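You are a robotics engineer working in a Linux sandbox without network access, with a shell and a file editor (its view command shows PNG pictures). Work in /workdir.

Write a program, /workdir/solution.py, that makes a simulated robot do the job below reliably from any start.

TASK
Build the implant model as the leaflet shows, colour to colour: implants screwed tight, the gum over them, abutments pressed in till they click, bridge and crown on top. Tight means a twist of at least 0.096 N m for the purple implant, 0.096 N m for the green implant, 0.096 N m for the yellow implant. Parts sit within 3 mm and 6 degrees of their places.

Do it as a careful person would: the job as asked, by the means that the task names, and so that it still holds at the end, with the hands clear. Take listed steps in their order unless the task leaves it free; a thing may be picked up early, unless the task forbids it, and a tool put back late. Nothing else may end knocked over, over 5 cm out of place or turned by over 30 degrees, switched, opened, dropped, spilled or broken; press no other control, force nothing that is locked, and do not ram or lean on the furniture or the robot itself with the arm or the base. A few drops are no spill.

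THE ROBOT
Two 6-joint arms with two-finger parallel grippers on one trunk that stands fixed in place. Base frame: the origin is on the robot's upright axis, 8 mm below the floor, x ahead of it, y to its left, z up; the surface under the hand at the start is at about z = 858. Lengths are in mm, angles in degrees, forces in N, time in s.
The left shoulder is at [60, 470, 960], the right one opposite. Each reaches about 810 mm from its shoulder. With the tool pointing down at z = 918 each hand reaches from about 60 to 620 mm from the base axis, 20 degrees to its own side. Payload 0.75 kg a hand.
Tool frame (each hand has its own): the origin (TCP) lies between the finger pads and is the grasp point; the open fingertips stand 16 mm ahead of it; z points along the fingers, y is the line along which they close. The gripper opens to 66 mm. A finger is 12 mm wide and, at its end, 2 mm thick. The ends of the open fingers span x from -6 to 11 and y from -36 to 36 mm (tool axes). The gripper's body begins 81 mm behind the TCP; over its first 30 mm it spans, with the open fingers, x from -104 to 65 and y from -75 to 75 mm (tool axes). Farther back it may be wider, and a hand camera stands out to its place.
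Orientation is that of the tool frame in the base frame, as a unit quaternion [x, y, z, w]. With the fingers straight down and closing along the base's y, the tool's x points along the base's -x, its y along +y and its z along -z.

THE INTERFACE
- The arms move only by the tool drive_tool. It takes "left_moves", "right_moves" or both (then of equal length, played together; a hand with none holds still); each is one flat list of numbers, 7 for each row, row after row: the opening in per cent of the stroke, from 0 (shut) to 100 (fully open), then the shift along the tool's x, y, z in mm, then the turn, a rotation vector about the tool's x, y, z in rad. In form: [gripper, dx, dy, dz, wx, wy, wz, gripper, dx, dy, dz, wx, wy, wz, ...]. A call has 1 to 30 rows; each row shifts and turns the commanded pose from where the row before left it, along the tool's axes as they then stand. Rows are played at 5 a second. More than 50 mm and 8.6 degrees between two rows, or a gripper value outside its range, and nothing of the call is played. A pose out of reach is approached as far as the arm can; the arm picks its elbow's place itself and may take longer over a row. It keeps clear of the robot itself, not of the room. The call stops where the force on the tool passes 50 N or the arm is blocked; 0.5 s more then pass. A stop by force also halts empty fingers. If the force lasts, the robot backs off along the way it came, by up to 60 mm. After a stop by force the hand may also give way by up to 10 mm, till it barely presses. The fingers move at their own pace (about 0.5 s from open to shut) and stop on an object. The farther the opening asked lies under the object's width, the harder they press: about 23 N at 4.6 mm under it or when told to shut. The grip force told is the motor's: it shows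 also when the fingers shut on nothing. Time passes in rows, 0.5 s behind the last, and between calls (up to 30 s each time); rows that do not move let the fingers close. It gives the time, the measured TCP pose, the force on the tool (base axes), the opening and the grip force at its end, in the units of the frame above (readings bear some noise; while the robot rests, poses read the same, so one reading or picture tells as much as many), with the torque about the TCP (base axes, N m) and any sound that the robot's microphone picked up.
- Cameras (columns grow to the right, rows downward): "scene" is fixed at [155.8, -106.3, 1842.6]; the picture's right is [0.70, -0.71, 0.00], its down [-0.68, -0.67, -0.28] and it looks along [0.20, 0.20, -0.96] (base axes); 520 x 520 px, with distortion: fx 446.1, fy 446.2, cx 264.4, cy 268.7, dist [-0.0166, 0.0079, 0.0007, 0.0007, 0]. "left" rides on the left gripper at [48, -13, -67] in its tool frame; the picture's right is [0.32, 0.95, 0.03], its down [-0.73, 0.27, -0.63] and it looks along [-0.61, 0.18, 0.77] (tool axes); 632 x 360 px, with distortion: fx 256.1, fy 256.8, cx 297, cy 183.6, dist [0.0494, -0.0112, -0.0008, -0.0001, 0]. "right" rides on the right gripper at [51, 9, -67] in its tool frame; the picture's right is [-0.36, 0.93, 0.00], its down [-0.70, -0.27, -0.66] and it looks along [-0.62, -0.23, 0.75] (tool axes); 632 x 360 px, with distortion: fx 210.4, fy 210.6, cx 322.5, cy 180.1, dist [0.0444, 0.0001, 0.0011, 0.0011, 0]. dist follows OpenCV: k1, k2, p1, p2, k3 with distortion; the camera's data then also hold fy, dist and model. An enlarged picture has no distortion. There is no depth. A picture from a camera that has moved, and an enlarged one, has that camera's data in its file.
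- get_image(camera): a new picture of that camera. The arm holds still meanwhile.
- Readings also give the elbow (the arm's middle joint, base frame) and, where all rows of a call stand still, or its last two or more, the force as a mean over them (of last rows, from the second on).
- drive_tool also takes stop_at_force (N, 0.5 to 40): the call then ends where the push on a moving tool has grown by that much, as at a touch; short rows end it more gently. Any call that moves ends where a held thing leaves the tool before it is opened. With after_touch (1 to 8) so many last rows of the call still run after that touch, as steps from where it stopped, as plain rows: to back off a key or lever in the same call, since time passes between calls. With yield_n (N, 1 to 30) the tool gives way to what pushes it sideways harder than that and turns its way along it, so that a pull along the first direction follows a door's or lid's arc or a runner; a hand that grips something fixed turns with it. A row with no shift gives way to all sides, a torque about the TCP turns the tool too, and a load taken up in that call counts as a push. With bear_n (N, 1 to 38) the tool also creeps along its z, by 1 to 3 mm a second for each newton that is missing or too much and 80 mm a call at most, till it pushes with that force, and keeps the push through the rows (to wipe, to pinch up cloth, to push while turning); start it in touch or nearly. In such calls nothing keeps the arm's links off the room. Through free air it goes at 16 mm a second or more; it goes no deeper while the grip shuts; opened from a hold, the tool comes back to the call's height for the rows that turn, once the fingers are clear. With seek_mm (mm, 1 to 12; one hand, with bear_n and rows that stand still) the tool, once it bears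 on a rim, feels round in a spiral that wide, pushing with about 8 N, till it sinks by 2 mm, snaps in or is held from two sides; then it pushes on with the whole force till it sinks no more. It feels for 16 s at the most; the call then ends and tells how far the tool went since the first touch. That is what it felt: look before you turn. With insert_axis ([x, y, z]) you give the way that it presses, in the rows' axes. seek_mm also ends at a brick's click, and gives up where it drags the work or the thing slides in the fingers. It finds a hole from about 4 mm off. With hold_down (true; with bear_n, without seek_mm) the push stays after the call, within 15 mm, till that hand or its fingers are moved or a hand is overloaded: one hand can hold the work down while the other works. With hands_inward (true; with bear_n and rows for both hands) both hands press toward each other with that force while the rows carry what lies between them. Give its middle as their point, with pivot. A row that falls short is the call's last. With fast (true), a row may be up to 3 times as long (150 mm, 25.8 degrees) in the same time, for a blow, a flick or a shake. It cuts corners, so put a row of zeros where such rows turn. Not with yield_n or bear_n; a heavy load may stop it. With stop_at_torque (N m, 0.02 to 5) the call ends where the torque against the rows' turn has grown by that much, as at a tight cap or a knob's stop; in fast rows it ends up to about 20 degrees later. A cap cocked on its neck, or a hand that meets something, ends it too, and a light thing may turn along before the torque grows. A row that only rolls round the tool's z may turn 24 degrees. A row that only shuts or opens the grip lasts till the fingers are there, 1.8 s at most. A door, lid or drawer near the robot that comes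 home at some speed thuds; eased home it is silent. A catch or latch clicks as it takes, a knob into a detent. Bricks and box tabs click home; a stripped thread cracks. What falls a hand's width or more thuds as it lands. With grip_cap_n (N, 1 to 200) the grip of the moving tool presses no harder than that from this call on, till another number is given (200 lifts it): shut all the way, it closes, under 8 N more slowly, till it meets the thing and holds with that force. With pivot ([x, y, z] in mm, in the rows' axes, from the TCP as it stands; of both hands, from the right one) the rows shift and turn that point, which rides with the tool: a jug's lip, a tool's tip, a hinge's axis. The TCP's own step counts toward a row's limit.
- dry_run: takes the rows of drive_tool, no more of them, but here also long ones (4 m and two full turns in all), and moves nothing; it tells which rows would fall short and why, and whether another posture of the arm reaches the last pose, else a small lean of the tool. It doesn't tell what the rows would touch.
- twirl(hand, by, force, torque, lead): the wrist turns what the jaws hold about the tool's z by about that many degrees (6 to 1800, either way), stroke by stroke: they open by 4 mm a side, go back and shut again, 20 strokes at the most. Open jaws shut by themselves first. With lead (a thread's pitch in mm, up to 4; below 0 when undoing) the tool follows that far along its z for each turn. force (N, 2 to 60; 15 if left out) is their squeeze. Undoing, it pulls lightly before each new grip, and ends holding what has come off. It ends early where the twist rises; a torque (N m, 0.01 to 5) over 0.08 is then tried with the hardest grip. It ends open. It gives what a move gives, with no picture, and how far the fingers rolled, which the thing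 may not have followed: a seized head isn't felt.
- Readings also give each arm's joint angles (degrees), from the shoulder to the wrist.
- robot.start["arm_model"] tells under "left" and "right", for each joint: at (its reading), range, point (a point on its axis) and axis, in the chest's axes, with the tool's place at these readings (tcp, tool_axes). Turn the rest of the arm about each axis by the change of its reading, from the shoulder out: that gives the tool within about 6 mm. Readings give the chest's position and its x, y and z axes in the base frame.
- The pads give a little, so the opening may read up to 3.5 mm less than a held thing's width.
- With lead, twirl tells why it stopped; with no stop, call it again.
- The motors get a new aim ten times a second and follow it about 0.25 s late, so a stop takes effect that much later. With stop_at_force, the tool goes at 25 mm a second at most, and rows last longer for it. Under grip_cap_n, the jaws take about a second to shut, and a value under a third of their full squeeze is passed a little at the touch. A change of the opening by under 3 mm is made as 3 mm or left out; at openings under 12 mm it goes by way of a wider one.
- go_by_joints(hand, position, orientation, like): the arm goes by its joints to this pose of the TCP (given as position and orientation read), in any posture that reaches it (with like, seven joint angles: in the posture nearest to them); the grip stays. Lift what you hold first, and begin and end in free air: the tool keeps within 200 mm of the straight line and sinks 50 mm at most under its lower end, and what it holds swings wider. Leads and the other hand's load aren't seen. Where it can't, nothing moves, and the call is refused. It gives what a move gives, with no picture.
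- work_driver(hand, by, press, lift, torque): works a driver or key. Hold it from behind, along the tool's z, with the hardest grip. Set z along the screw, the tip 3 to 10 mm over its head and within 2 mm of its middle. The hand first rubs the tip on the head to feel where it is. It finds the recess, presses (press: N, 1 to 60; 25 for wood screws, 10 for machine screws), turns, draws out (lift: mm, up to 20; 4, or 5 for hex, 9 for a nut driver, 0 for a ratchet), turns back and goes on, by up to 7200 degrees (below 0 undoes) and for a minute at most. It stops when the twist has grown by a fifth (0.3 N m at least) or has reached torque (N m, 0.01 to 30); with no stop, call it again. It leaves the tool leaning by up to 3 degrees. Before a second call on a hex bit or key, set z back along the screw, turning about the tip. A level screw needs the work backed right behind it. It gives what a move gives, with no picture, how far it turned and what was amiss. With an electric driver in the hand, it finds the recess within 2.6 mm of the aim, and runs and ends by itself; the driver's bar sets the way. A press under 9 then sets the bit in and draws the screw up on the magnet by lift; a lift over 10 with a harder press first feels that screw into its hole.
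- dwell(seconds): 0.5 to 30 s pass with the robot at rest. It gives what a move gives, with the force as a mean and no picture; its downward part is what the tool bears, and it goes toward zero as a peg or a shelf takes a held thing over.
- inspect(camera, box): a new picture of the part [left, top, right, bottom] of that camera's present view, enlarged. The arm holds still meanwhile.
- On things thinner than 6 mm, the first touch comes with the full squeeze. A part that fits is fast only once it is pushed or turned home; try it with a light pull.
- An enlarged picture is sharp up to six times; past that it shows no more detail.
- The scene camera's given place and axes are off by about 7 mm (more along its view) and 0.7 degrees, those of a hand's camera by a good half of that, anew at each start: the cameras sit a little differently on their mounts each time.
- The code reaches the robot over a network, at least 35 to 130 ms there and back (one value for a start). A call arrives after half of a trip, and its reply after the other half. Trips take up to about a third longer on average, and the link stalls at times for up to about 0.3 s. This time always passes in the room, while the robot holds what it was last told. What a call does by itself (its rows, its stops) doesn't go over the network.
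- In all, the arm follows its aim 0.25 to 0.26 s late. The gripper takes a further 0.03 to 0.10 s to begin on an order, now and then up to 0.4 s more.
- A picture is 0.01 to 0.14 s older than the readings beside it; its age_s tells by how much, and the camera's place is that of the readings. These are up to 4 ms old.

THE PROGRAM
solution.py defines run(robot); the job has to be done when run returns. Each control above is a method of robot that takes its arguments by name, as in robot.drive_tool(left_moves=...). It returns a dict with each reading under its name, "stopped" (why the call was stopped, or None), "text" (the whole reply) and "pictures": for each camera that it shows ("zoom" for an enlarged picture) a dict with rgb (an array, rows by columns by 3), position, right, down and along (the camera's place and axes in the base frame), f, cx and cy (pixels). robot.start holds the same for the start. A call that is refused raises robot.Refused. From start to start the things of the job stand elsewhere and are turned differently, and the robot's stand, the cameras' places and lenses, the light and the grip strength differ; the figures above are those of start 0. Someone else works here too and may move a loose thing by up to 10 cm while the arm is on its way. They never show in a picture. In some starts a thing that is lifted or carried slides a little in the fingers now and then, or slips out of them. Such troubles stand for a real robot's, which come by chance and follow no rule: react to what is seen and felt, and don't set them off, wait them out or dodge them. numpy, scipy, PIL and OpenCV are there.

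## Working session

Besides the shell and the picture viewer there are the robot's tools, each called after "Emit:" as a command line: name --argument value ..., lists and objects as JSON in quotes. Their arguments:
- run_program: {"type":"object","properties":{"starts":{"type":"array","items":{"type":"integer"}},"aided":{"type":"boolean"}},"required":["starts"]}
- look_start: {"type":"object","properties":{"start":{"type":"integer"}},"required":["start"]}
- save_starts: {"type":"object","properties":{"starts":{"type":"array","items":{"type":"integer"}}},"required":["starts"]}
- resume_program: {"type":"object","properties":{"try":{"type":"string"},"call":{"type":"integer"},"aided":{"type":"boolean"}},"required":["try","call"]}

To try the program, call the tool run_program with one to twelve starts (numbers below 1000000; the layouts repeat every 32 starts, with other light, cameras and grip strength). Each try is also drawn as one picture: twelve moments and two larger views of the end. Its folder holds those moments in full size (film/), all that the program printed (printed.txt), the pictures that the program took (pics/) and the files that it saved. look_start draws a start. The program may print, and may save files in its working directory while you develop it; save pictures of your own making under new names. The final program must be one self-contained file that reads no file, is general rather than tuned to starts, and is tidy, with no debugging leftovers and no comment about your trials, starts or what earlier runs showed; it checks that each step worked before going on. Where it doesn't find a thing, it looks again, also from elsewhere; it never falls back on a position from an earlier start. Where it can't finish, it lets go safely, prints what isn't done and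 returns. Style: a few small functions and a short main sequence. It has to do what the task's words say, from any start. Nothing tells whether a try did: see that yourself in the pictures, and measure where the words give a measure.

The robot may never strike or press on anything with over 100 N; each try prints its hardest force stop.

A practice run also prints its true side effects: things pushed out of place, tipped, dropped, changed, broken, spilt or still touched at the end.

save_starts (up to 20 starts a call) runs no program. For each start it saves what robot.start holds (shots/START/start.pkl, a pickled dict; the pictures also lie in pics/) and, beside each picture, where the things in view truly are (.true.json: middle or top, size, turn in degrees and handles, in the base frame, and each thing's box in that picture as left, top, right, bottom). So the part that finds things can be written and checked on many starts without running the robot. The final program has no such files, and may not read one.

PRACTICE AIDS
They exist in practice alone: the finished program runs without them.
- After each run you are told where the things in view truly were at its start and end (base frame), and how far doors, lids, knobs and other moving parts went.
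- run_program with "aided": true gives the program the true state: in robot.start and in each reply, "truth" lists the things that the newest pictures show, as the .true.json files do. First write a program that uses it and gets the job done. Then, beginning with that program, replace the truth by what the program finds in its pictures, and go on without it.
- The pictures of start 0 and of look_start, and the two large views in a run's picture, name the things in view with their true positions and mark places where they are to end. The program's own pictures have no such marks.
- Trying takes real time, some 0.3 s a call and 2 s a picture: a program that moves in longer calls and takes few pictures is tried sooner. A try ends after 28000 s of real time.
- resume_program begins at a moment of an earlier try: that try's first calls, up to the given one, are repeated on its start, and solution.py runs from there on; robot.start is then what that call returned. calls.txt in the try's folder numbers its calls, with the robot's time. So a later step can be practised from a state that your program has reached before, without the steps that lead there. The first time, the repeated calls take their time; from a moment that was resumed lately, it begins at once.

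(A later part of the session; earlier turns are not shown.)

View /workdir/tmp/m.png

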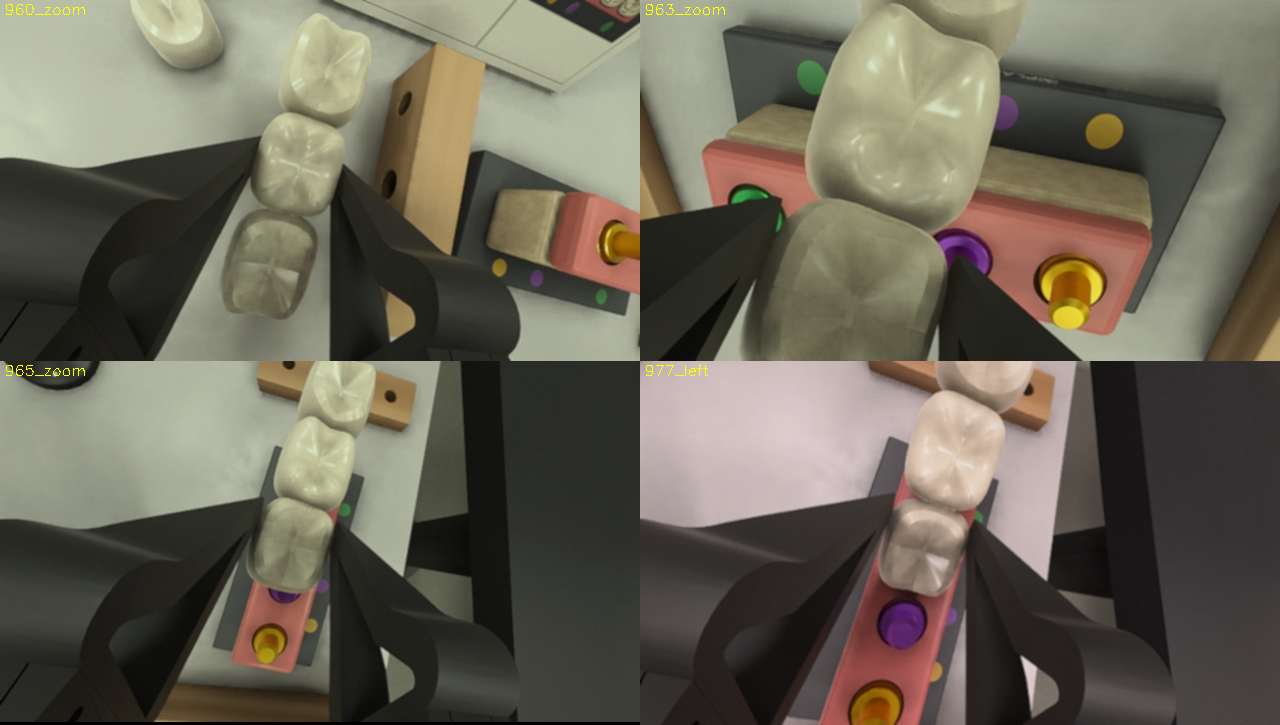

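```bash
cd /workdir; cat src/30_vision.py src/40_things.py
```

```text
# ---------------------------------------------------------------- pictures

LOOKS_LIKE = {("ivory", "bone"): 1, ("yellow", "wood"): .6}


class View:
    """An undistorted picture with the pose of its camera."""

    def __init__(self, picture, camera, white):
        self.camera, self.eye = camera, camera[:3, 3]
        self.f, self.centre = picture["f"], np.array([picture["cx"], picture["cy"]])
        self.rgb = picture["rgb"].astype(np.float32) / np.float32(white)
        self.size = np.array(self.rgb.shape[1::-1])
        self.maps, self.rests, self.blockers = {}, {}, []

    def behind(self, blockers):
        """Tells the view which other shapes stand where."""
        self.blockers, self.rests = blockers, {}
        return self

    def local(self, points):
        return (np.asarray(points) - self.eye) @ self.camera[:3, :3]

    def project(self, points):
        p = self.local(points)
        return self.centre + self.f * p[..., :2] / np.maximum(p[..., 2:], 5)

    def ray(self, pixel):
        return self.camera[:3, :3] @ np.r_[(pixel - self.centre) / self.f, 1]

    def on_level(self, pixel, z):
        ray = self.ray(pixel)
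        return self.eye + ray * (z - self.eye[2]) / min(ray[2], -1e-3)

    def holds(self, pixels, margin=0):
        return np.all((pixels >= margin) & (pixels < self.size - 1 - margin), axis=-1)

    def map(self, colour):
        if colour not in self.maps:
            self.maps[colour] = colour_map(self.rgb, colour)
        return self.maps[colour]

    def paint(self, canvas, points, value, scale=1.0, shift=0):
        if self.local(points)[:, 2].min() > 12:
            pixels = np.clip(self.project(points) * scale + shift, -4e3, 4e3)
            cv2.fillConvexPoly(canvas, cv2.convexHull(np.int32(pixels.round())), value)

    def unexplained(self, colour):
        """The colour map without what the other known things account for."""
        if colour not in self.rests:
            known = np.zeros(self.size[::-1], np.float32)
            pieces = [(1 if p.colour in (colour, "paper") else LOOKS_LIKE.get((colour, p.colour), 0), p, place)
                      for shape, place in self.blockers for p in shape.pieces if p.sign > 0]
            for likeness, piece, place in sorted(pieces, key=lambda p: p[0]):
                if likeness:
                    self.paint(known, apply(place, piece.corners), likeness)
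            self.rests[colour] = self.map(colour) * (self.map(colour) > cv2.dilate(known, np.ones((5, 5))))
        return self.rests[colour]


class Camera:
    """The scene camera, or the one that rides on an arm."""

    def __init__(self, robot, name, arm=None):
        self.robot, self.name, self.arm = robot, name, arm
        self.whole = picture = robot.start["pictures"][name]
        axes = Rotation.from_matrix(np.transpose([picture[k] for k in ("right", "down", "along")])).as_matrix()
        self.mount = inv(self.carrier()) @ pose(axes, picture["position"])
        self.whites = []

    def carrier(self):
        return self.arm.tool if self.arm else np.eye(4)

    def look(self, points=None, margin=0.0, balance=False):
        """An enlarged picture of these points; with `balance`, it also serves to learn the colour cast."""
        whole = View(self.whole, self.carrier() @ self.mount, 1)
        middle, half = whole.size / 2, whole.size / 2
        if points is not None:
            pixels = np.clip(whole.project(points), 0, whole.size)
            extra = 2 * margin * whole.f / max(whole.local(points)[:, 2].mean(), 40)
            half = half * np.clip(max((np.ptp(pixels, axis=0) + extra) / whole.size), 1 / 6, 1)
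            middle = np.clip((pixels.min(0) + pixels.max(0)) / 2, half, whole.size - half)
        box = [int(round(v)) for v in (*(middle - half), *(middle + half))]
        picture = self.robot.inspect(camera=self.name, box=box)["pictures"]["zoom"]
        if balance or not self.whites:
            self.whites.append(colour_cast(picture["rgb"]))
        return View(picture, whole.camera, np.median(self.whites, axis=0))


def colour_cast(rgb):
    """The hue of the bright, nearly grey pixels, which are mostly the table."""
    rgb = rgb[::3, ::3].reshape(-1, 3) + 1.0
    grey = (rgb.min(1) > .45 * np.percentile(rgb[:, 1], 90)) & (np.ptp(rgb, axis=1) < .2 * rgb.max(1))
    rgb = np.vstack([rgb[grey & (rgb.max(1) < 250)], np.ones(3)])
    return np.median(rgb / rgb.mean(1, keepdims=True), axis=0)


def colour_map(rgb, colour):
    """How much each pixel is of that colour, from 0 to 1."""
    r, g, b = cv2.split(cv2.GaussianBlur(rgb, (0, 0), 1.2 if colour in ("ivory", "paper") else .8))
    warm, red = (np.minimum(r, g) - b) / (g + 15), (r - g) / (r + 15)
    light = np.maximum(np.maximum(r, g), b) / np.percentile(g[::4, ::4], 85)

    def band(v, a, b, c=8, d=9):
        return np.clip(np.minimum((v - a) / (b - a), (d - v) / (d - c)), 0, 1)

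    if colour == "green":
        return band((g - np.maximum(r, b)) / (g + 15), .03, .4)
    if colour == "purple":
        return band((b - g) / (b + 15), .1, .55)
    if colour == "yellow":
        return band(warm - .6 * np.maximum(red - .22, 0) + 2 * np.clip(.1 - red, 0, .1) * (g > 200), .25, .7)
    if colour in ("pink", "lit pink"):
        out = band((r - np.maximum(g, b)) / (r + 15) - np.maximum(warm, 0), .04, .24)
        if colour == "lit pink" and out.max() > .5:
            out *= np.minimum(g / np.percentile(g[out > .5], 75), 1.2) ** 2
    elif colour == "dark":
        out = band(-light, -.7, -.3) * band(-abs(warm) - abs(red), -.6, -.35)
    elif colour == "wood":
        out = band(warm, .06, .18, .52, .66) * band(red, .08, .145)
    elif colour == "bone":
        out = band(warm, .04, .16, .4, .55) * band(red, -.1, -.02, .15, .22)
    elif colour == "ivory":
        glare = .1 * band(light, 1.08, 1.14) * (g > 235)
        out = band(np.maximum(warm + red / 2, glare), .015, .1, .2, .27) * band(red, -.12, -.06, .11, .2)
        out *= band(light, .22, .4)
    else:
        out = band(warm + red / 2, .005, .055, .2, .27) * band(light, .25, .5)
    return cv2.morphologyEx(out, cv2.MORPH_OPEN, np.ones((3, 3), np.uint8))


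def sample(image, pixels):
    pixels = pixels.astype(np.float32)
    return cv2.remap(image, pixels[..., 0], pixels[..., 1], cv2.INTER_LINEAR, borderMode=cv2.BORDER_REPLICATE)


def outline(shape, place, view):
    """Points on the visible colour edges of a shape: corner pairs, weights, picture normals and pieces.

    Also how many there would be without the other things."""
    corners = apply(place, shape.corners)
    pixels, depth = view.project(corners), view.local(corners)[:, 2]
    eye = apply(inv(place), view.eye)
    found = [np.zeros((0, 6))]
    for k, piece in enumerate(shape.pieces):
        index = shape.index[k][depth[shape.index[k]] > 12]
        if piece.colour is None or len(index) < len(piece.corners) or not piece.faces(eye):
            continue
        a = index[cv2.convexHull(pixels[index].astype(np.float32), returnPoints=False)[:, 0]]
        b = np.roll(a, -1)
        side = pixels[b] - pixels[a]
        length = norm(side, axis=1) + 1e-9
        ends = np.cumsum(length)
        along = np.arange(1, ends[-1], np.clip(ends[-1] / 60, 3, 12))
        i = np.searchsorted(ends, along)
        normal = piece.sign * side[i, ::-1] * [1, -1] / length[i, None]
        found.append(np.c_[a[i], b[i], 1 - (ends[i] - along) / length[i], normal, np.full(len(i), k)])
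    found = np.vstack(found)
    found = found[view.holds(view.project(apply(place, shape.between(found))), 4)]
    points, owner = shape.between(found), found[:, 5].astype(int)
    hidden = np.zeros(len(found), bool)
    colours = np.array([p.colour if p.solid else "" for p in shape.pieces])[owner]
    for k, piece in enumerate(shape.pieces):
        hidden |= piece.crossed(eye, points, np.where(colours == piece.colour, 1e3, -1.0)) & (owner != k)
    whole = np.sum(~hidden)
    for other, at in view.blockers:
        into = inv(at) @ place
        start, ends = apply(into, eye), apply(into, points)
        sight = unit(apply(into, shape.middle) - start)
        if norm(np.cross(other.middle - start, sight)) < other.radius + shape.radius:
            for piece in other.pieces:
                hidden |= piece.crossed(start, ends, np.where(colours == piece.colour, 1e3, -1.0))
    return found[~hidden], whole


def find_edges(shape, place, view, reach):
    """For each outline point: where the picture has that edge, within `reach` pixels, and how clear it is."""
    found = outline(shape, place, view)[0]
    pixels, normal = view.project(apply(place, shape.between(found))), found[:, 3:5]
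    if not len(found):
        return found, pixels, np.zeros(0)
    steps = np.arange(-int(reach) - 3, int(reach) + 4)
    lines = pixels[:, None] + steps[:, None] * normal[:, None]
    colours = np.array([p.colour for p in shape.pieces])[found[:, 5].astype(int)]
    profile = np.zeros(lines.shape[:2])
    for colour in set(colours):
        profile[colours == colour] = sample(view.map(colour), lines[colours == colour])
    drop = sum(profile[:, 3 - k:len(steps) - 3 - k] - profile[:, 3 + k:len(steps) - 3 + k] for k in (1, 2, 3)) / 3
    best = np.argmax(drop * (1 - .4 * (steps[3:-3] / reach) ** 2), axis=1)
    clear = np.clip((drop[np.arange(len(best)), best] - .08) / .15, 0, 1)
    pixels = pixels + steps[3:-3][best, None] * normal
    fine = np.arange(-3, 3.1, .5)
    rgb = sample(view.rgb, pixels[:, None] + fine[:, None] * normal[:, None])
    contrast = rgb[:, -2:].mean(1) - rgb[:, :2].mean(1)
    slope = np.maximum(np.einsum("ijk,ik->ij", np.diff(rgb, axis=1), contrast), 0) ** 2 + 1e-6
    return found, pixels + (slope @ (fine[1:] - .25) / slope.sum(1))[:, None] * normal, clear


def fit(shape, start, view, slack, reach, axes=np.eye(3)):
    """Moves a shape until its outline lies on the edges in the view, which are sought within `reach` mm.

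    slack: how far (mm, degrees) its middle is expected to be off on each of the axes. Returns its pose and
    the share of the outline that was matched."""
    middle, loose = pose(position=shape.middle), np.kron(np.eye(2), axes) / slack
    place, stiff = start, loose @ loose.T
    for stage in (1, 1, .5, .25, .12, 0):
        zoom = view.f / max(norm(apply(place, shape.middle) - view.eye), 30)
        pixels = np.clip(stage * reach * zoom, 3, 60)
        found, seen, clear = find_edges(shape, place, view, pixels)
        points, normal = shape.between(found), found[:, 3:5]
        for _ in range(3):
            world = apply(place, points)
            p = view.local(world)
            miss = np.sum(normal * (seen - view.project(world)), axis=1)
            slope = np.c_[normal, -np.sum(normal * p[:, :2], axis=1) / p[:, 2]] * view.f / p[:, 2:]
            slope = slope @ view.camera[:3, :3].T
            slope = np.c_[slope, np.radians(np.cross(world - apply(place, shape.middle), slope))]
            weight = clear / (4 + .2 * zoom ** 2) / (1 + (2.5 * miss / pixels) ** 2) ** 2
            step = np.linalg.solve(stiff + slope.T @ (slope * weight[:, None]),
                                   stiff @ gap(place @ middle, start @ middle) + slope.T @ (miss * weight))
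            place = moved(place @ middle, step) @ inv(middle)
    leeway, enough = {"ivory": (.5, 25), "bone": (.15, 90)}.get(shape.pieces[0].colour, (.15, 25))
    matched = clear / (1 + (miss / (1 + leeway * zoom)) ** 4)
    return place, matched.sum() / max(len(matched), enough)


def overlay(shape, place, view, reach):
    """Slides a shape across the view, by up to `reach` mm, to where its colours match best; and how well."""
    middle = apply(place, shape.middle)
    depth = max(view.local(middle)[2], 30)
    step = max(view.f / depth * shape.radius / 30, 1)
    margin = int(reach * view.f / depth / step) + 1
    size = np.maximum(view.size / step, 2).astype(int)
    pieces = [p for p in shape.pieces if p.colour and p.sign > 0]
    match = 0
    for colour in {p.colour for p in pieces}:
        mask = np.zeros(size[::-1] + 2 * margin, np.float32)
        for piece in pieces:
            if piece.colour == colour:
                view.paint(mask, apply(place, piece.corners), 1, size / view.size, margin)
        mask -= cv2.GaussianBlur(mask, (0, 0), 5)
        seen = cv2.resize(view.unexplained(colour), size, interpolation=cv2.INTER_AREA)
        match = match + cv2.matchTemplate(mask, seen, cv2.TM_CCORR) / (abs(mask).sum() / 2 + 1)
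    _, best, _, corner = cv2.minMaxLoc(match)
    slide = (margin - np.array(corner)) * view.size / size
    return shifted(place, view.on_level(view.project(middle) + slide, middle[2]) - middle), best


def blobs(view, colour, level, areas):
    """Middle and heading, on a level, of each patch of that colour with an area (mm^2) in the range."""
    count, labels, stats, centres = cv2.connectedComponentsWithStats(np.uint8(view.unexplained(colour) > .5))
    for k in range(1, count):
        middle = view.on_level(centres[k], level)
        if areas[0] < stats[k, 4] * (view.local(middle)[2] / view.f) ** 2 < areas[1] and stats[k, 4] > 9:
            way = np.linalg.eigh(np.cov(np.nonzero(labels == k)[::-1]))[1][:, 1]
            yield middle, heading(view.on_level(centres[k] + way, level) - middle)


# ---------------------------------------------------------------- the things (mm at full size; the size is measured)

COLOURS = ("yellow", "purple", "green")
HOLE_X = {"yellow": -63, "purple": -21, "green": 63}
JAW_TOP, HEAD_HEIGHT, SHANK_LENGTH, PIN_LENGTH, PITCH, THREAD = 57, 14, 30, 9, 4, 10.5
# Levels above the jaw's top at which a part's foot meets its place, and to which it then sinks.
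ENTRY = {"implant": 0, "gum": HEAD_HEIGHT, "abutment": HEAD_HEIGHT, "bridge": 35, "crown": 35}
SEATED = {"implant": THREAD - SHANK_LENGTH, "gum": 0, "abutment": HEAD_HEIGHT - PIN_LENGTH, "bridge": 17, "crown": 17}


def jaw_model():
    yield block(86, 23.8, 12, JAW_TOP, 5), "bone"
    yield block(105, 50, 0, 17, 2.1), "dark"
    for colour, bore in zip(COLOURS, (8.8, 9.95, 10.95)):
        yield lathe([(14.4, JAW_TOP)], HOLE_X[colour]), colour
        yield lathe([(bore, JAW_TOP)], HOLE_X[colour]), colour, -1
        yield lathe([(7.07, 17.1)], HOLE_X[colour], -37), colour


def implant_model(colour, threaded):
    ridge = 7 + COLOURS.index(colour)
    root = ridge - (1.3 if threaded else .5)
    yield lathe([(12, 30), (12, 43), (11, 44)]), colour
    yield lathe([(ridge - 3.3, 0), (root, 2.4 if threaded else 3.4), (root, 31)], sides=24), colour
    for z in range(4, 30, 4) if threaded else ():
        yield lathe([(root, z - 2), (ridge, z), (root, z + 2)], sides=24), colour


def abutment_model(colour):
    pin = 4.4 + .75 * COLOURS.index(colour)
    yield lathe([(pin - 1.2, 0), (pin, 1.2), (pin, 10)]), colour
    yield lathe([(11, 9), (11, 12)]), colour
    yield lathe([(7, 11), (7, 28), (5, 30)]), colour


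def gum_model():
    yield block(86, 24, 0, 15, 4.3), "pink"
    for x in HOLE_X.values():
        yield lathe([(13, 15)], x), "lit pink", -1


def tooth(rings, squareness, cusps, x=0):
    """Two halves with the groove between them. Each ring: height, half length, half width and waviness."""
    for side in (0, 180):
        a = np.radians(np.linspace(-99, 99, 23) + side + 90 * (cusps == 2))
        r = (abs(np.cos(a)) ** squareness + abs(np.sin(a)) ** squareness) ** (-1 / squareness)
        yield np.vstack([np.c_[x + half_x * r * np.cos(a), half_y * r * np.sin(a), z - wave * np.cos(cusps * a)]
                         for z, half_x, half_y, wave in rings]), "ivory"


def crown_model():
    yield from tooth([(0, 12.5, 13.1, 0), (5, 16.1, 18.4, 0), (12, 17.5, 18.4, 0), (19, 18.3, 18.1, 0),
                      (25.5, 18.2, 17.2, 1.1), (30.3, 16.5, 14.9, 2.8)], 2.6, 2)


def bridge_model():
    for x in (-42, 0, 42):
        yield from tooth([(0, 17, 16.6, 0), (5, 19.1, 18.9, 0), (12, 20.3, 18.9, 0), (19, 21.3, 18.5, 0),
                          (24.5, 20.4, 17.3, 1.5), (28.1, 16.7, 14.6, 4.6)], 3.2, 4, x)


def leaflet_model():
    yield [(x, y + d, z) for x in (-203, 203) for y, z in ((-93, 1), (51, 256)) for d in (0, .5)], "paper"
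    yield [(x, y, z) for x in (-200, 200) for y, z in ((-88, 0), (53, 250), (94, 0))], None


def lamp_model():
    yield lathe([(35.5, 0), (35.5, 6), (16, 16)], sides=24), "dark"
    yield lathe([(14, 10), (14, 60), (19, 75), (14, 100)], sides=12), "dark"
    yield lathe([(24, 60), (28, 125)], sides=12), None


def pole_model():
    yield lathe([(24, 60), (65, 500)], sides=12), None


def trunk_model():
    yield block(80, 250, 0, 1020) - 70 * X, None


def fence_model():
    """What may stand round the jaw, in its frame, as long as nothing else has been looked at."""
    yield block(900, 300, 0, 60) + 170 * Y, None
    yield [(x, y, z) for x in (-900, 900) for y, z in ((105, 0), (250, 260), (600, 0))], None
    yield block(900, 200, 0, 600) + 390 * Y, None


class Thing:
    """attitudes, odd: the rotations in which it mostly rests, and those in which it may also be found."""

    def __init__(self, name, colour, attitudes, *models, odd=()):
        self.name, self.kind, self.colour, self.attitudes, self.odd = name, name.split()[-1], colour, attitudes, odd
        self.round = self.kind in ("implant", "abutment")
        self.models, self.place, self.level = [list(m) for m in models], None, None
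        self.favourite, self.missed, self.moves = np.eye(4), [], 0
        self.resize(.96)

    def resize(self, scale):
        self.scale, self.shapes = scale, [Shape(model, scale) for model in self.models]
        self.shape = self.shapes[0]

    def corners(self):
        return apply(self.place, self.shape.corners)

    def middle(self):
        return apply(self.place, self.shape.middle)

    def lowest(self, place):
        return apply(place, self.shape.corners)[:, 2].min()

    def resting(self, rotation, over, level):
        """Its pose with that rotation, its middle over a point and its lowest point on a level."""
        spot = np.asarray(over[:2]) - (rotation @ self.shape.middle)[:2]
        return pose(rotation, [*spot, level - (self.shape.corners @ rotation[2]).min()])

    def fit(self, start, view, slack, reach, axes=np.eye(3)):
        place, score = fit(self.shape, start, view, slack, reach, axes)
        return fit(self.shapes[1], place, view, slack, 1.2, axes) if self.shapes[1:] else (place, score)


def attitudes(tilt, step, span=360):
    return [turn(Z, yaw) @ turn(Y, tilt) for yaw in range(0, span, step)]


def make_things():
    ends = attitudes(0, 360) + attitudes(180, 360) + attitudes(45, 45) + attitudes(140, 45)
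    sides = [yaw @ turn(X, roll) for yaw in attitudes(0, 15) for roll in (90, 120, 160, 180)]
    things = [Thing("jaw", "bone", attitudes(0, 180), jaw_model()),
              Thing("leaflet", "paper", [], leaflet_model()),
              Thing("gum", "pink", attitudes(0, 180), gum_model()),
              Thing("bridge", "ivory", attitudes(0, 15, 180), bridge_model(), odd=sides),
              Thing("crown", "ivory", attitudes(0, 30, 180), crown_model(), odd=sides + attitudes(90, 30))]
    for name, height in (("tall stand", 36), ("low stand", 20)):
        things.append(Thing(name, "wood", [np.eye(3), turn(X, 90)], [(block(84, 24, 0, height, 2), "wood")]))
    things += [Thing(f"{which} lamp", "dark", [np.eye(3)], lamp_model()) for which in ("left", "right")]
    for k, colour in enumerate(COLOURS):
        models = implant_model(colour, False), implant_model(colour, True)
        things.append(Thing(f"{colour} implant", colour, attitudes(79 + 2 * k, 20), *models, odd=ends))
        things.append(Thing(f"{colour} abutment", colour, attitudes(103, 20), abutment_model(colour), odd=ends))
    return {thing.name: thing for thing in things}
```

```bash
cd /workdir && cat src/60_bench.py
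```

```text
# ---------------------------------------------------------------- the bench: what is where, and ways between it


class Trouble(Exception):
    """A step that can't be done."""


class Bench:
    def __init__(self, robot):
        self.robot, self.scene = robot, Camera(robot, "scene")
        self.arms = [Arm(robot, "left"), Arm(robot, "right")]
        self.things, self.homes = make_things(), {}
        self.jaw, self.table, self.top, self.fences = self.things["jaw"], 850.0, None, []

    def fence_off(self, model, places):
        """Sets what the arms keep clear of besides the things."""
        self.fences = [(Shape(trunk_model()), np.eye(4))] + [(Shape(model()), place) for place in places]

    def other(self, arm):
        return self.arms[arm is self.arms[0]]

    def nearest_arm(self, point):
        return min(self.arms, key=lambda arm: norm(arm.shoulder - point))

    def grow(self, factor):
        for thing in self.things.values():
            thing.resize(1 if thing.kind == "lamp" else thing.scale * factor)

    def seat(self, part, level):
        """The pose of a part over its place, at a level above the jaw's top."""
        x = {"gum": 0, "bridge": 21, "crown": HOLE_X["yellow"]}.get(part.kind, HOLE_X.get(part.colour))
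        return self.jaw.place @ pose(position=part.scale * np.array([x, 0, JAW_TOP + level]))

    def fix(self, part, level):
        """Notes a part as mounted; the gum counts as a piece of the jaw from then on."""
        part.level, part.place = level, self.seat(part, level)
        if part.kind == "gum":
            self.jaw.models[0] += [(corners + JAW_TOP * Z, *rest) for corners, *rest in part.models[0]]
            self.jaw.colour, part.place = part.colour, None
            self.jaw.resize(self.jaw.scale)

    def found(self, thing, place):
        thing.place = place
        self.homes.setdefault(thing, place)
        for part in self.things.values():
            if part.level is not None and part.place is not None:
                part.place = self.seat(part, part.level)

    def loose(self, without):
        """The things, but one, that may be lifted."""
        return [t for t in self.things.values() if t.place is not None and t.level is None and t is not without
                and t.kind not in ("jaw", "leaflet", "lamp")]

    def rivals(self, thing):
        """The things that this one may be mistaken for."""
        return [t for t in self.things.values()
                if t.colour == thing.colour and t is not thing and t.level is None and t.kind != "lamp"]

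    def solids(self, *without):
        things = [(t.shape, t.place) for t in self.things.values() if t.place is not None and t not in without]
        return things + [body for arm in self.arms if arm not in without for body in arm.bodies()]

    def room(self, arm, joints, opening, without=(), load=None):
        """For each posture, the arm's least gap to the things, and to the table."""
        points, radii = arm.balls(joints, opening, load)
        flat, sizes = points.reshape(-1, 3), np.tile(radii, len(points))
        gaps = [shape.room(place, flat, sizes) for shape, place in self.solids(arm, *without) + self.fences]
        return np.min(gaps, axis=0).reshape(len(points), -1).min(1), (points[..., 2] - radii).min(1) - self.table


def routes(arm, goal):
    yield [goal]
    for lift in (25, 50, 90, 150):
        yield [arm.dipped((arm.joints + goal) / 2, -lift), goal]
        yield [arm.dipped(arm.joints, -lift), arm.dipped(goal, -lift), goal]
    for lift, shoulder, elbow in itertools.product((50, 120), (-15, -40), (80, 110)):
        tucked = [np.r_[end[0], shoulder, elbow, end[3:]] for end in (arm.joints, goal)]
        yield [arm.dipped(arm.joints, -lift), *tucked, arm.dipped(goal, -lift), goal]
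    random = np.random.default_rng(0)
    for spread in np.linspace(5, 30, 150):
        first, last = arm.dipped(arm.joints, -random.uniform(0, 80)), arm.dipped(goal, -random.uniform(0, 80))
        between = np.linspace(first, last, 5)[1:-1:2] + random.normal(0, spread, (2, 6))
        yield [first, *np.clip(between, LOWEST, HIGHEST), last, goal]


def attainable(bench, arm, joints, overlap):
    """Whether a posture passes the joints' limits, and reaches into things, by less than the overlap."""
    gaps = bench.room(arm, joints[None], arm.spread(), [arm.held])
    return joint_margin(joints) > -overlap and np.min(gaps) > -overlap


def travel(bench, arm, goal):
    """Takes an arm to a posture by the lowest way that keeps clear of everything."""
    if not attainable(bench, arm, goal, 6):
        return False
    best, least = None, 12.0
    for route in routes(arm, goal):
        postures = subdivide(np.array([arm.joints, *route]))
        things, table = bench.room(arm, postures, arm.spread(), [arm.held], arm.load())
        gaps = np.minimum(things, table - 8)
        gone = np.r_[0, np.cumsum(abs(np.diff(postures, axis=0)).max(1))]
        lack = np.max(np.minimum(18, np.minimum(gaps[0] + gone / 2, gaps[-1] + (gone[-1] - gone) / 2)) - gaps)
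        if lack < least:
            best, least = route, lack - 1
        if lack < 1:
            break
    return best is not None and arm.follow(best, .7 if arm.held else 1)


def park(bench, *arms):
    for arm in arms or bench.arms:
        if abs(arm.joints - arm.parked).max() > 8:
            if not any(travel(bench, arm, arm.parked) for _ in range(3)):
                raise Trouble(f"the {arm.name} arm found no free way back")
            arm.jump(arm.parked)


# ---------------------------------------------------------------- finding things

AREAS = {"jaw": (3000, 25000), "gum": (1500, 16000), "bridge": (1500, 12000), "crown": (400, 5000),
         "stand": (1200, 25000), "lamp": (2000, 16000), "implant": (60, 2500), "abutment": (40, 2000)}


def in_place(bench, thing, view, spot):
    """The best pose and score of a part as it sits or leans in its place, if that is near the spot."""
    if thing.kind not in SEATED or norm((bench.seat(thing, 0)[:3, 3] - spot)[:2]) > 60:
        return None, 0
    leaning = bench.seat(thing, ENTRY[thing.kind] - 3) @ pose(np.array(attitudes(10, 60) + attitudes(32, 30)))
    starts = [bench.seat(thing, SEATED[thing.kind]), *(leaning if thing.round else [])]
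    slack = [2, 2, 2, 8, 8, 8] if thing.round else [2, 2, 2, 1, 1, 8]
    return max((fit_seen(thing, start, view, slack, 4) for start in starts), key=lambda found: found[1])


def fit_seen(thing, start, view, slack, reach):
    """A fit that counts less if most of the thing is hidden."""
    place, score = thing.fit(start, view, slack, reach)
    if .3 < score < .8:
        place, score = thing.fit(place, view, slack, 3)
    seen, whole = outline(thing.shape, place, view)
    return place, score * min(1, len(seen) / (.4 * whole + 1))


def recognise(bench, thing, view, spot, way, *ignored):
    """Tries the attitudes of a thing on the patch near a spot; returns the best pose and its score."""
    view.behind(bench.solids(thing, *ignored))
    reach, best = .7 * thing.shape.radius, in_place(bench, thing, view, spot)
    every = thing.attitudes + thing.odd if thing.odd else []
    for rotations, on_top, doubt in ((thing.attitudes, False, 0), (thing.odd, False, .04), (every, True, .08)):
        slack = [10, 10, 10, 20, 20, 20] if thing.round or doubt else [15, 15, 4, 1, 1, 10]
        guesses = [thing.resting(turn(Z, way) @ rotation, spot, bench.table) for rotation in rotations]
        guesses = [overlay(thing.shape, grounded(bench, thing, guess, view, on_top), view, reach) for guess in guesses]
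        for guess, _ in sorted(guesses, key=lambda guess: -guess[1])[:6]:
            place, score = fit_seen(thing, grounded(bench, thing, guess, view, on_top), view, slack, 4 + reach / 10)
            if score - doubt > best[1]:
                far = norm(place[:3, 3] - view.eye) > 400
                best = grounded(bench, thing, place, view, on_top) if far else place, score - doubt
            if best[1] > .85:
                return best
    return best


def grounded(bench, thing, place, view, on_top):
    """Slides a pose along the sight line to the table, or as far above it as keeps it out of the other things.

    With on_top, it ends in front of them all."""
    core = apply(place, {"implant": 37, "abutment": 16}.get(thing.kind, 8) * thing.scale * Z)
    lifts = np.arange(0, 120 if thing.odd else 1, 1.5) + bench.table - thing.lowest(place)
    steps = np.outer(lifts, (core - view.eye) / min(core[2] - view.eye[2], -1))
    free = np.ones(len(steps), bool)
    for other in bench.things.values():
        if other.kind in ("jaw", "stand", "gum") and other.place is not None:
            free &= other.shape.room(other.place, core + steps, np.full(len(steps), 5.0)) > 0
    return shifted(place, steps[np.argmax(np.minimum.accumulate(free[::-1])[::-1] if on_top else free)])


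def search(bench, thing, camera, views):
    """Looks closely at each patch in the views that may be the thing; sets its place if it is found.

    A patch counts the less, the better it also suits another thing of that colour."""
    level, radius = bench.table + min(thing.shape.half[2], 25), min(thing.shape.radius, 120)
    spots, best = [], (None, 0)
    for view in views:
        for spot, way in blobs(view.behind(bench.solids(thing)), thing.colour, level, AREAS[thing.kind]):
            if 180 < spot[0] < 850 and all(norm(spot - other) > 12 for other, _ in spots):
                spots.append((spot, way))
    last_seen = [350, 0, 0] if thing.place is None else thing.middle()
    for spot, way in sorted(spots, key=lambda s: norm(s[0] - last_seen)):
        view = camera.look([spot], 1.2 * radius + 15)
        place, score = recognise(bench, thing, view, spot, way)
        if score > .6:
            rival = max([.5] + [recognise(bench, other, view, spot, way, thing)[1] for other in bench.rivals(thing)])
            if score > rival - .06 * (score > .8):
                best = max(best, (place, score - (rival - .5) / 2), key=lambda found: found[1])
        if best[1] > .8:
            break
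    if best[0] is not None:
        bench.found(thing, best[0])
    return best[0] is not None


def overview(bench):
    return [bench.scene.look([[480, y, bench.table]], 290, balance=True) for y in (0, 300, -280)]


def find_leaflet(bench):
    leaflet, behind = bench.things["leaflet"], bench.jaw.place[:3, 3] + [260, 120, 0]
    view, found = bench.scene.look([behind + 100 * Z], 380).behind(bench.solids(leaflet)), []
    for scale, yaw in itertools.product((.95, .975, 1, 1.025), range(-110, -69, 10)):
        leaflet.resize(scale)
        guess = overlay(leaflet.shape, pose(turn(Z, yaw), behind), view, 160)[0]
        found.append((*leaflet.fit(overlay(leaflet.shape, guess, view, 40)[0], view, [40, 40, 3, 1, 1, 8], 25), scale))
    leaflet.place, _, scale = max(found, key=lambda f: f[1])
    leaflet.resize(scale)


def find_lamps(bench):
    """The places of the lamps; one may stand on either side of the leaflet, which may hide it from the scene camera."""
    for lamp, side in ((bench.things["left lamp"], -1), (bench.things["right lamp"], 1)):
        spot = apply(bench.things["leaflet"].place, 280 * side * X)
        seen = search(bench, lamp, bench.scene, [bench.scene.look([spot], 200)])
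        if seen or any(peek(bench, lamp, spot, distances) for distances in ((200, 450), (450, 550))):
            yield lamp.place
        park(bench)


def survey(bench):
    find_leaflet(bench)
    bench.fence_off(pole_model, list(find_lamps(bench)))
    views = overview(bench)
    for kind in ("stand", "gum", "bridge", "crown", "implant", "abutment"):
        for thing in bench.things.values():
            if thing.kind == kind:
                search(bench, thing, bench.scene, views)
    feet = np.vstack([t.corners() for t in bench.things.values() if t.place is not None])[:, :2]
    bench.top = Piece([(*foot, z) for foot in feet[ConvexHull(feet).vertices] for z in (0, 2000)])


def stays(bench, thing, views):
    """Whether one of the views shows a thing where it is thought to be."""
    return thing.place is not None and any(
        fit(thing.shape, thing.place, view.behind(bench.solids(thing)), [2, 2, 1, 1, 1, 2], 3)[1] > .6
        for view in views if view.holds(view.project(thing.middle())))


def peek(bench, thing, spot, distances=(200, 300)):
    """Looks for a thing round a spot with the nearer hand's camera."""
    arm = bench.nearest_arm(spot)
    park(bench, bench.other(arm))
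    arm.opening = WIDEST
    posture = view_along(bench, arm, spot, distances, -Z)
    return travel(bench, arm, posture) and search(bench, thing, arm.camera, [arm.camera.look()])


def sweep(bench, thing):
    """Looks for a thing with the hands' cameras, all over the table."""
    spots = [bench.jaw.place[:3, 3] + [x, y, 0] for x in (0, 140) for y in range(-375, 400, 150)]
    spots.sort(key=lambda spot: spot[1] if thing.place is None else norm(spot - thing.middle()))
    return any(peek(bench, thing, spot) for spot in spots)


def refresh(bench, wanted):
    """With the arms out of the way, finds again whatever is no longer in its place."""
    for _ in range(2):
        park(bench)
        views = overview(bench)
        lost = [t for t in bench.things.values() if t.level is None and t.kind not in ("leaflet", "lamp")
                and not (stays(bench, t, views) or search(bench, t, bench.scene, views))]
        lost = [t for t in lost if (t is wanted or t.place is None) and not sweep(bench, t)]
        if wanted not in lost:
            return
        for thing in bench.rivals(wanted):
            thing.place = None
    raise Trouble(f"the {wanted.name} was not found")


# ---------------------------------------------------------------- calibration on the jaw


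def free(bench, arm, postures, distance):
    """Those of the postures that are within reach and that far from everything."""
    postures = postures[joint_margin(postures) > 0][:500]
    if len(postures):
        postures = postures[np.minimum(*bench.room(arm, postures, arm.spread(), [arm.held], arm.load())) > distance]
    return postures


def viewpoints(bench, arm, target, distances):
    """Free postures in which the hand's camera faces the target."""
    random = np.random.default_rng(0)
    gazes = Rotation.random(20000, rng=random).as_matrix()
    eyes = target - gazes[:, :, 2] * random.uniform(*distances, (len(gazes), 1))
    tools = pose(gazes @ turn(X, -12), eyes) @ inv(arm.camera.mount)
    postures = arm.solve(tools[(gazes[:, 2, 2] < -.5) & (tools[:, 2, 2] < -.4)])
    return free(bench, arm, postures[joint_margin(postures) > 3], 22)


def view_along(bench, arm, target, distances, way):
    """The viewpoint from which the camera looks most nearly that way."""
    return max(viewpoints(bench, arm, target, distances), default=arm.joints,
               key=lambda joints: (arm.tool_at(joints) @ arm.camera.mount)[:3, 2] @ way)


def unlike(postures, start, count):
    """Some of the postures, as different from each other as may be."""
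    chosen = [start]
    for _ in range(min(count, len(postures))):
        chosen.append(postures[norm((postures[:, None] - chosen) * SWEEP, axis=2).min(1).argmax()])
    return chosen[1:]


def sight_jaw(bench, arm):
    """Pictures the jaw from all round; returns the joints and the jaw's pose in the camera for each view."""
    jaw, sights, fingers = bench.jaw, [], []
    postures = unlike(viewpoints(bench, arm, jaw.middle(), (180, 300)), arm.joints, 12)
    while postures:
        postures.sort(key=lambda joints: abs(joints - arm.joints).max())
        if not travel(bench, arm, postures.pop(0)):
            continue
        view = arm.camera.look(balance=True).behind(arm.bodies())
        place = overlay(jaw.shape, jaw.place, view, 60)[0]
        for reach in (12, 8, 3):
            place, score = jaw.fit(place, view, [20, 20, 20, 5, 5, 5], reach)
        if score > .6:
            sights.append((arm, arm.joints, inv(view.camera) @ place))
        place, score = fit(fingertips(arm.width), arm.tool, view.behind([]), [4, 4, 4, .3, .3, .3], 8)
        fingers.append(inv(view.camera) @ place)
    park(bench, arm)
    return sights, np.median(fingers, axis=0)[:3, 3]


def calibrate(bench):
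    """Finds the joints' offsets, the cameras' true seats, the things' size and the table's height."""
    jaw, cameras = bench.jaw, [arm.camera for arm in bench.arms] + [bench.scene]
    view = bench.scene.look(jaw.corners(), 15).behind(bench.solids(jaw))
    from_above = inv(view.camera) @ jaw.fit(jaw.place, view, [20, 20, 40, 3, 3, 3], 5)[0]
    (left, right), fingers = zip(*[sight_jaw(bench, arm) for arm in bench.arms])
    sights, weights = left + right, np.ones((len(left + right), 1))

    def unpack(x):
        mounts = [moved(camera.mount, step) for camera, step in zip(cameras, x[12:30].reshape(3, 6))]
        return x[:12].reshape(2, 6), mounts, pose(turn(Z, x[33]), x[30:33]), 1 + x[34] / 100

    def misses(x):
        offsets, mounts, place, growth = unpack(x)
        seen = [(arm.tool_at(joints + offsets[bench.arms.index(arm)]) @ mounts[bench.arms.index(arm)], sight)
                for arm, joints, sight in sights] + [(mounts[2], from_above)]
        out = np.array([gap(place, camera @ pose(sight[:3, :3], growth * sight[:3, 3])) for camera, sight in seen])
        return np.r_[np.ravel(out[:-1] * weights / np.repeat([.5, .25], 3)), out[-1] / [1, 1, 2, .4, .4, .1],
                     np.ravel([apply(mount, seen) for mount, seen in zip(mounts, fingers)]) / .5,
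                     x[:30] / ([1, .7, .7, 3, 3, 3] * 2 + [4, 4, 4, .5, .5, .5] * 2 + [8, 8, 12, .7, .7, .7])]

    x = np.r_[np.zeros(30), jaw.place[:3, 3], heading(jaw.place[:, 0]), 0]
    for _ in range(3):
        result = least_squares(misses, x, method="lm", x_scale=1.0, max_nfev=300)
        x, spread = result.x, norm(result.fun[:6 * len(sights)].reshape(-1, 6), axis=1, keepdims=True) / weights
        weights = 1 / np.hypot(1, (spread / 4) ** 2)
    offsets, mounts, jaw.place, growth = unpack(x)
    for camera, mount in zip(cameras, mounts):
        camera.mount = mount
    for arm, offset in zip(bench.arms, offsets):
        arm.offsets = arm.offsets + offset
        arm.note(arm.reply)
    bench.grow(growth)
    bench.table, bench.homes[jaw] = jaw.place[2, 3], jaw.place
    return min(len(left), len(right)) > 4 and np.median(spread) < 4


def find_jaw(bench, arm, roll):
    """Looks for the jaw with the scene camera, or with an arm's from where it began, with the wrist rolled."""
    if arm is None:
        return search(bench, bench.jaw, bench.scene, overview(bench))
    arm.jump(arm.first + np.eye(6)[5] * roll)
    seen = search(bench, bench.jaw, arm.camera, [arm.camera.look(balance=True)])
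    arm.jump(arm.parked)
    if seen:
        bench.jaw.place = overlay(bench.jaw.shape, bench.jaw.place, bench.scene.look(bench.jaw.corners(), 60), 60)[0]
    return seen


def prepare(bench):
    for arm in bench.arms:
        arm.jump(arm.parked)
    rolls = itertools.cycle((-40, 0, 40))
    for arm, scale in itertools.product((None, *bench.arms), (.96, .92, 1, .88, 1.04, .94, .98)):
        bench.grow(scale / bench.jaw.scale)
        if find_jaw(bench, arm, next(rolls)):
            bench.fence_off(fence_model, [pose(turn(Z, -90), bench.jaw.place[:3, 3])])
            if calibrate(bench):
                return survey(bench)
    raise Trouble("the jaw model was not seen well enough")
```

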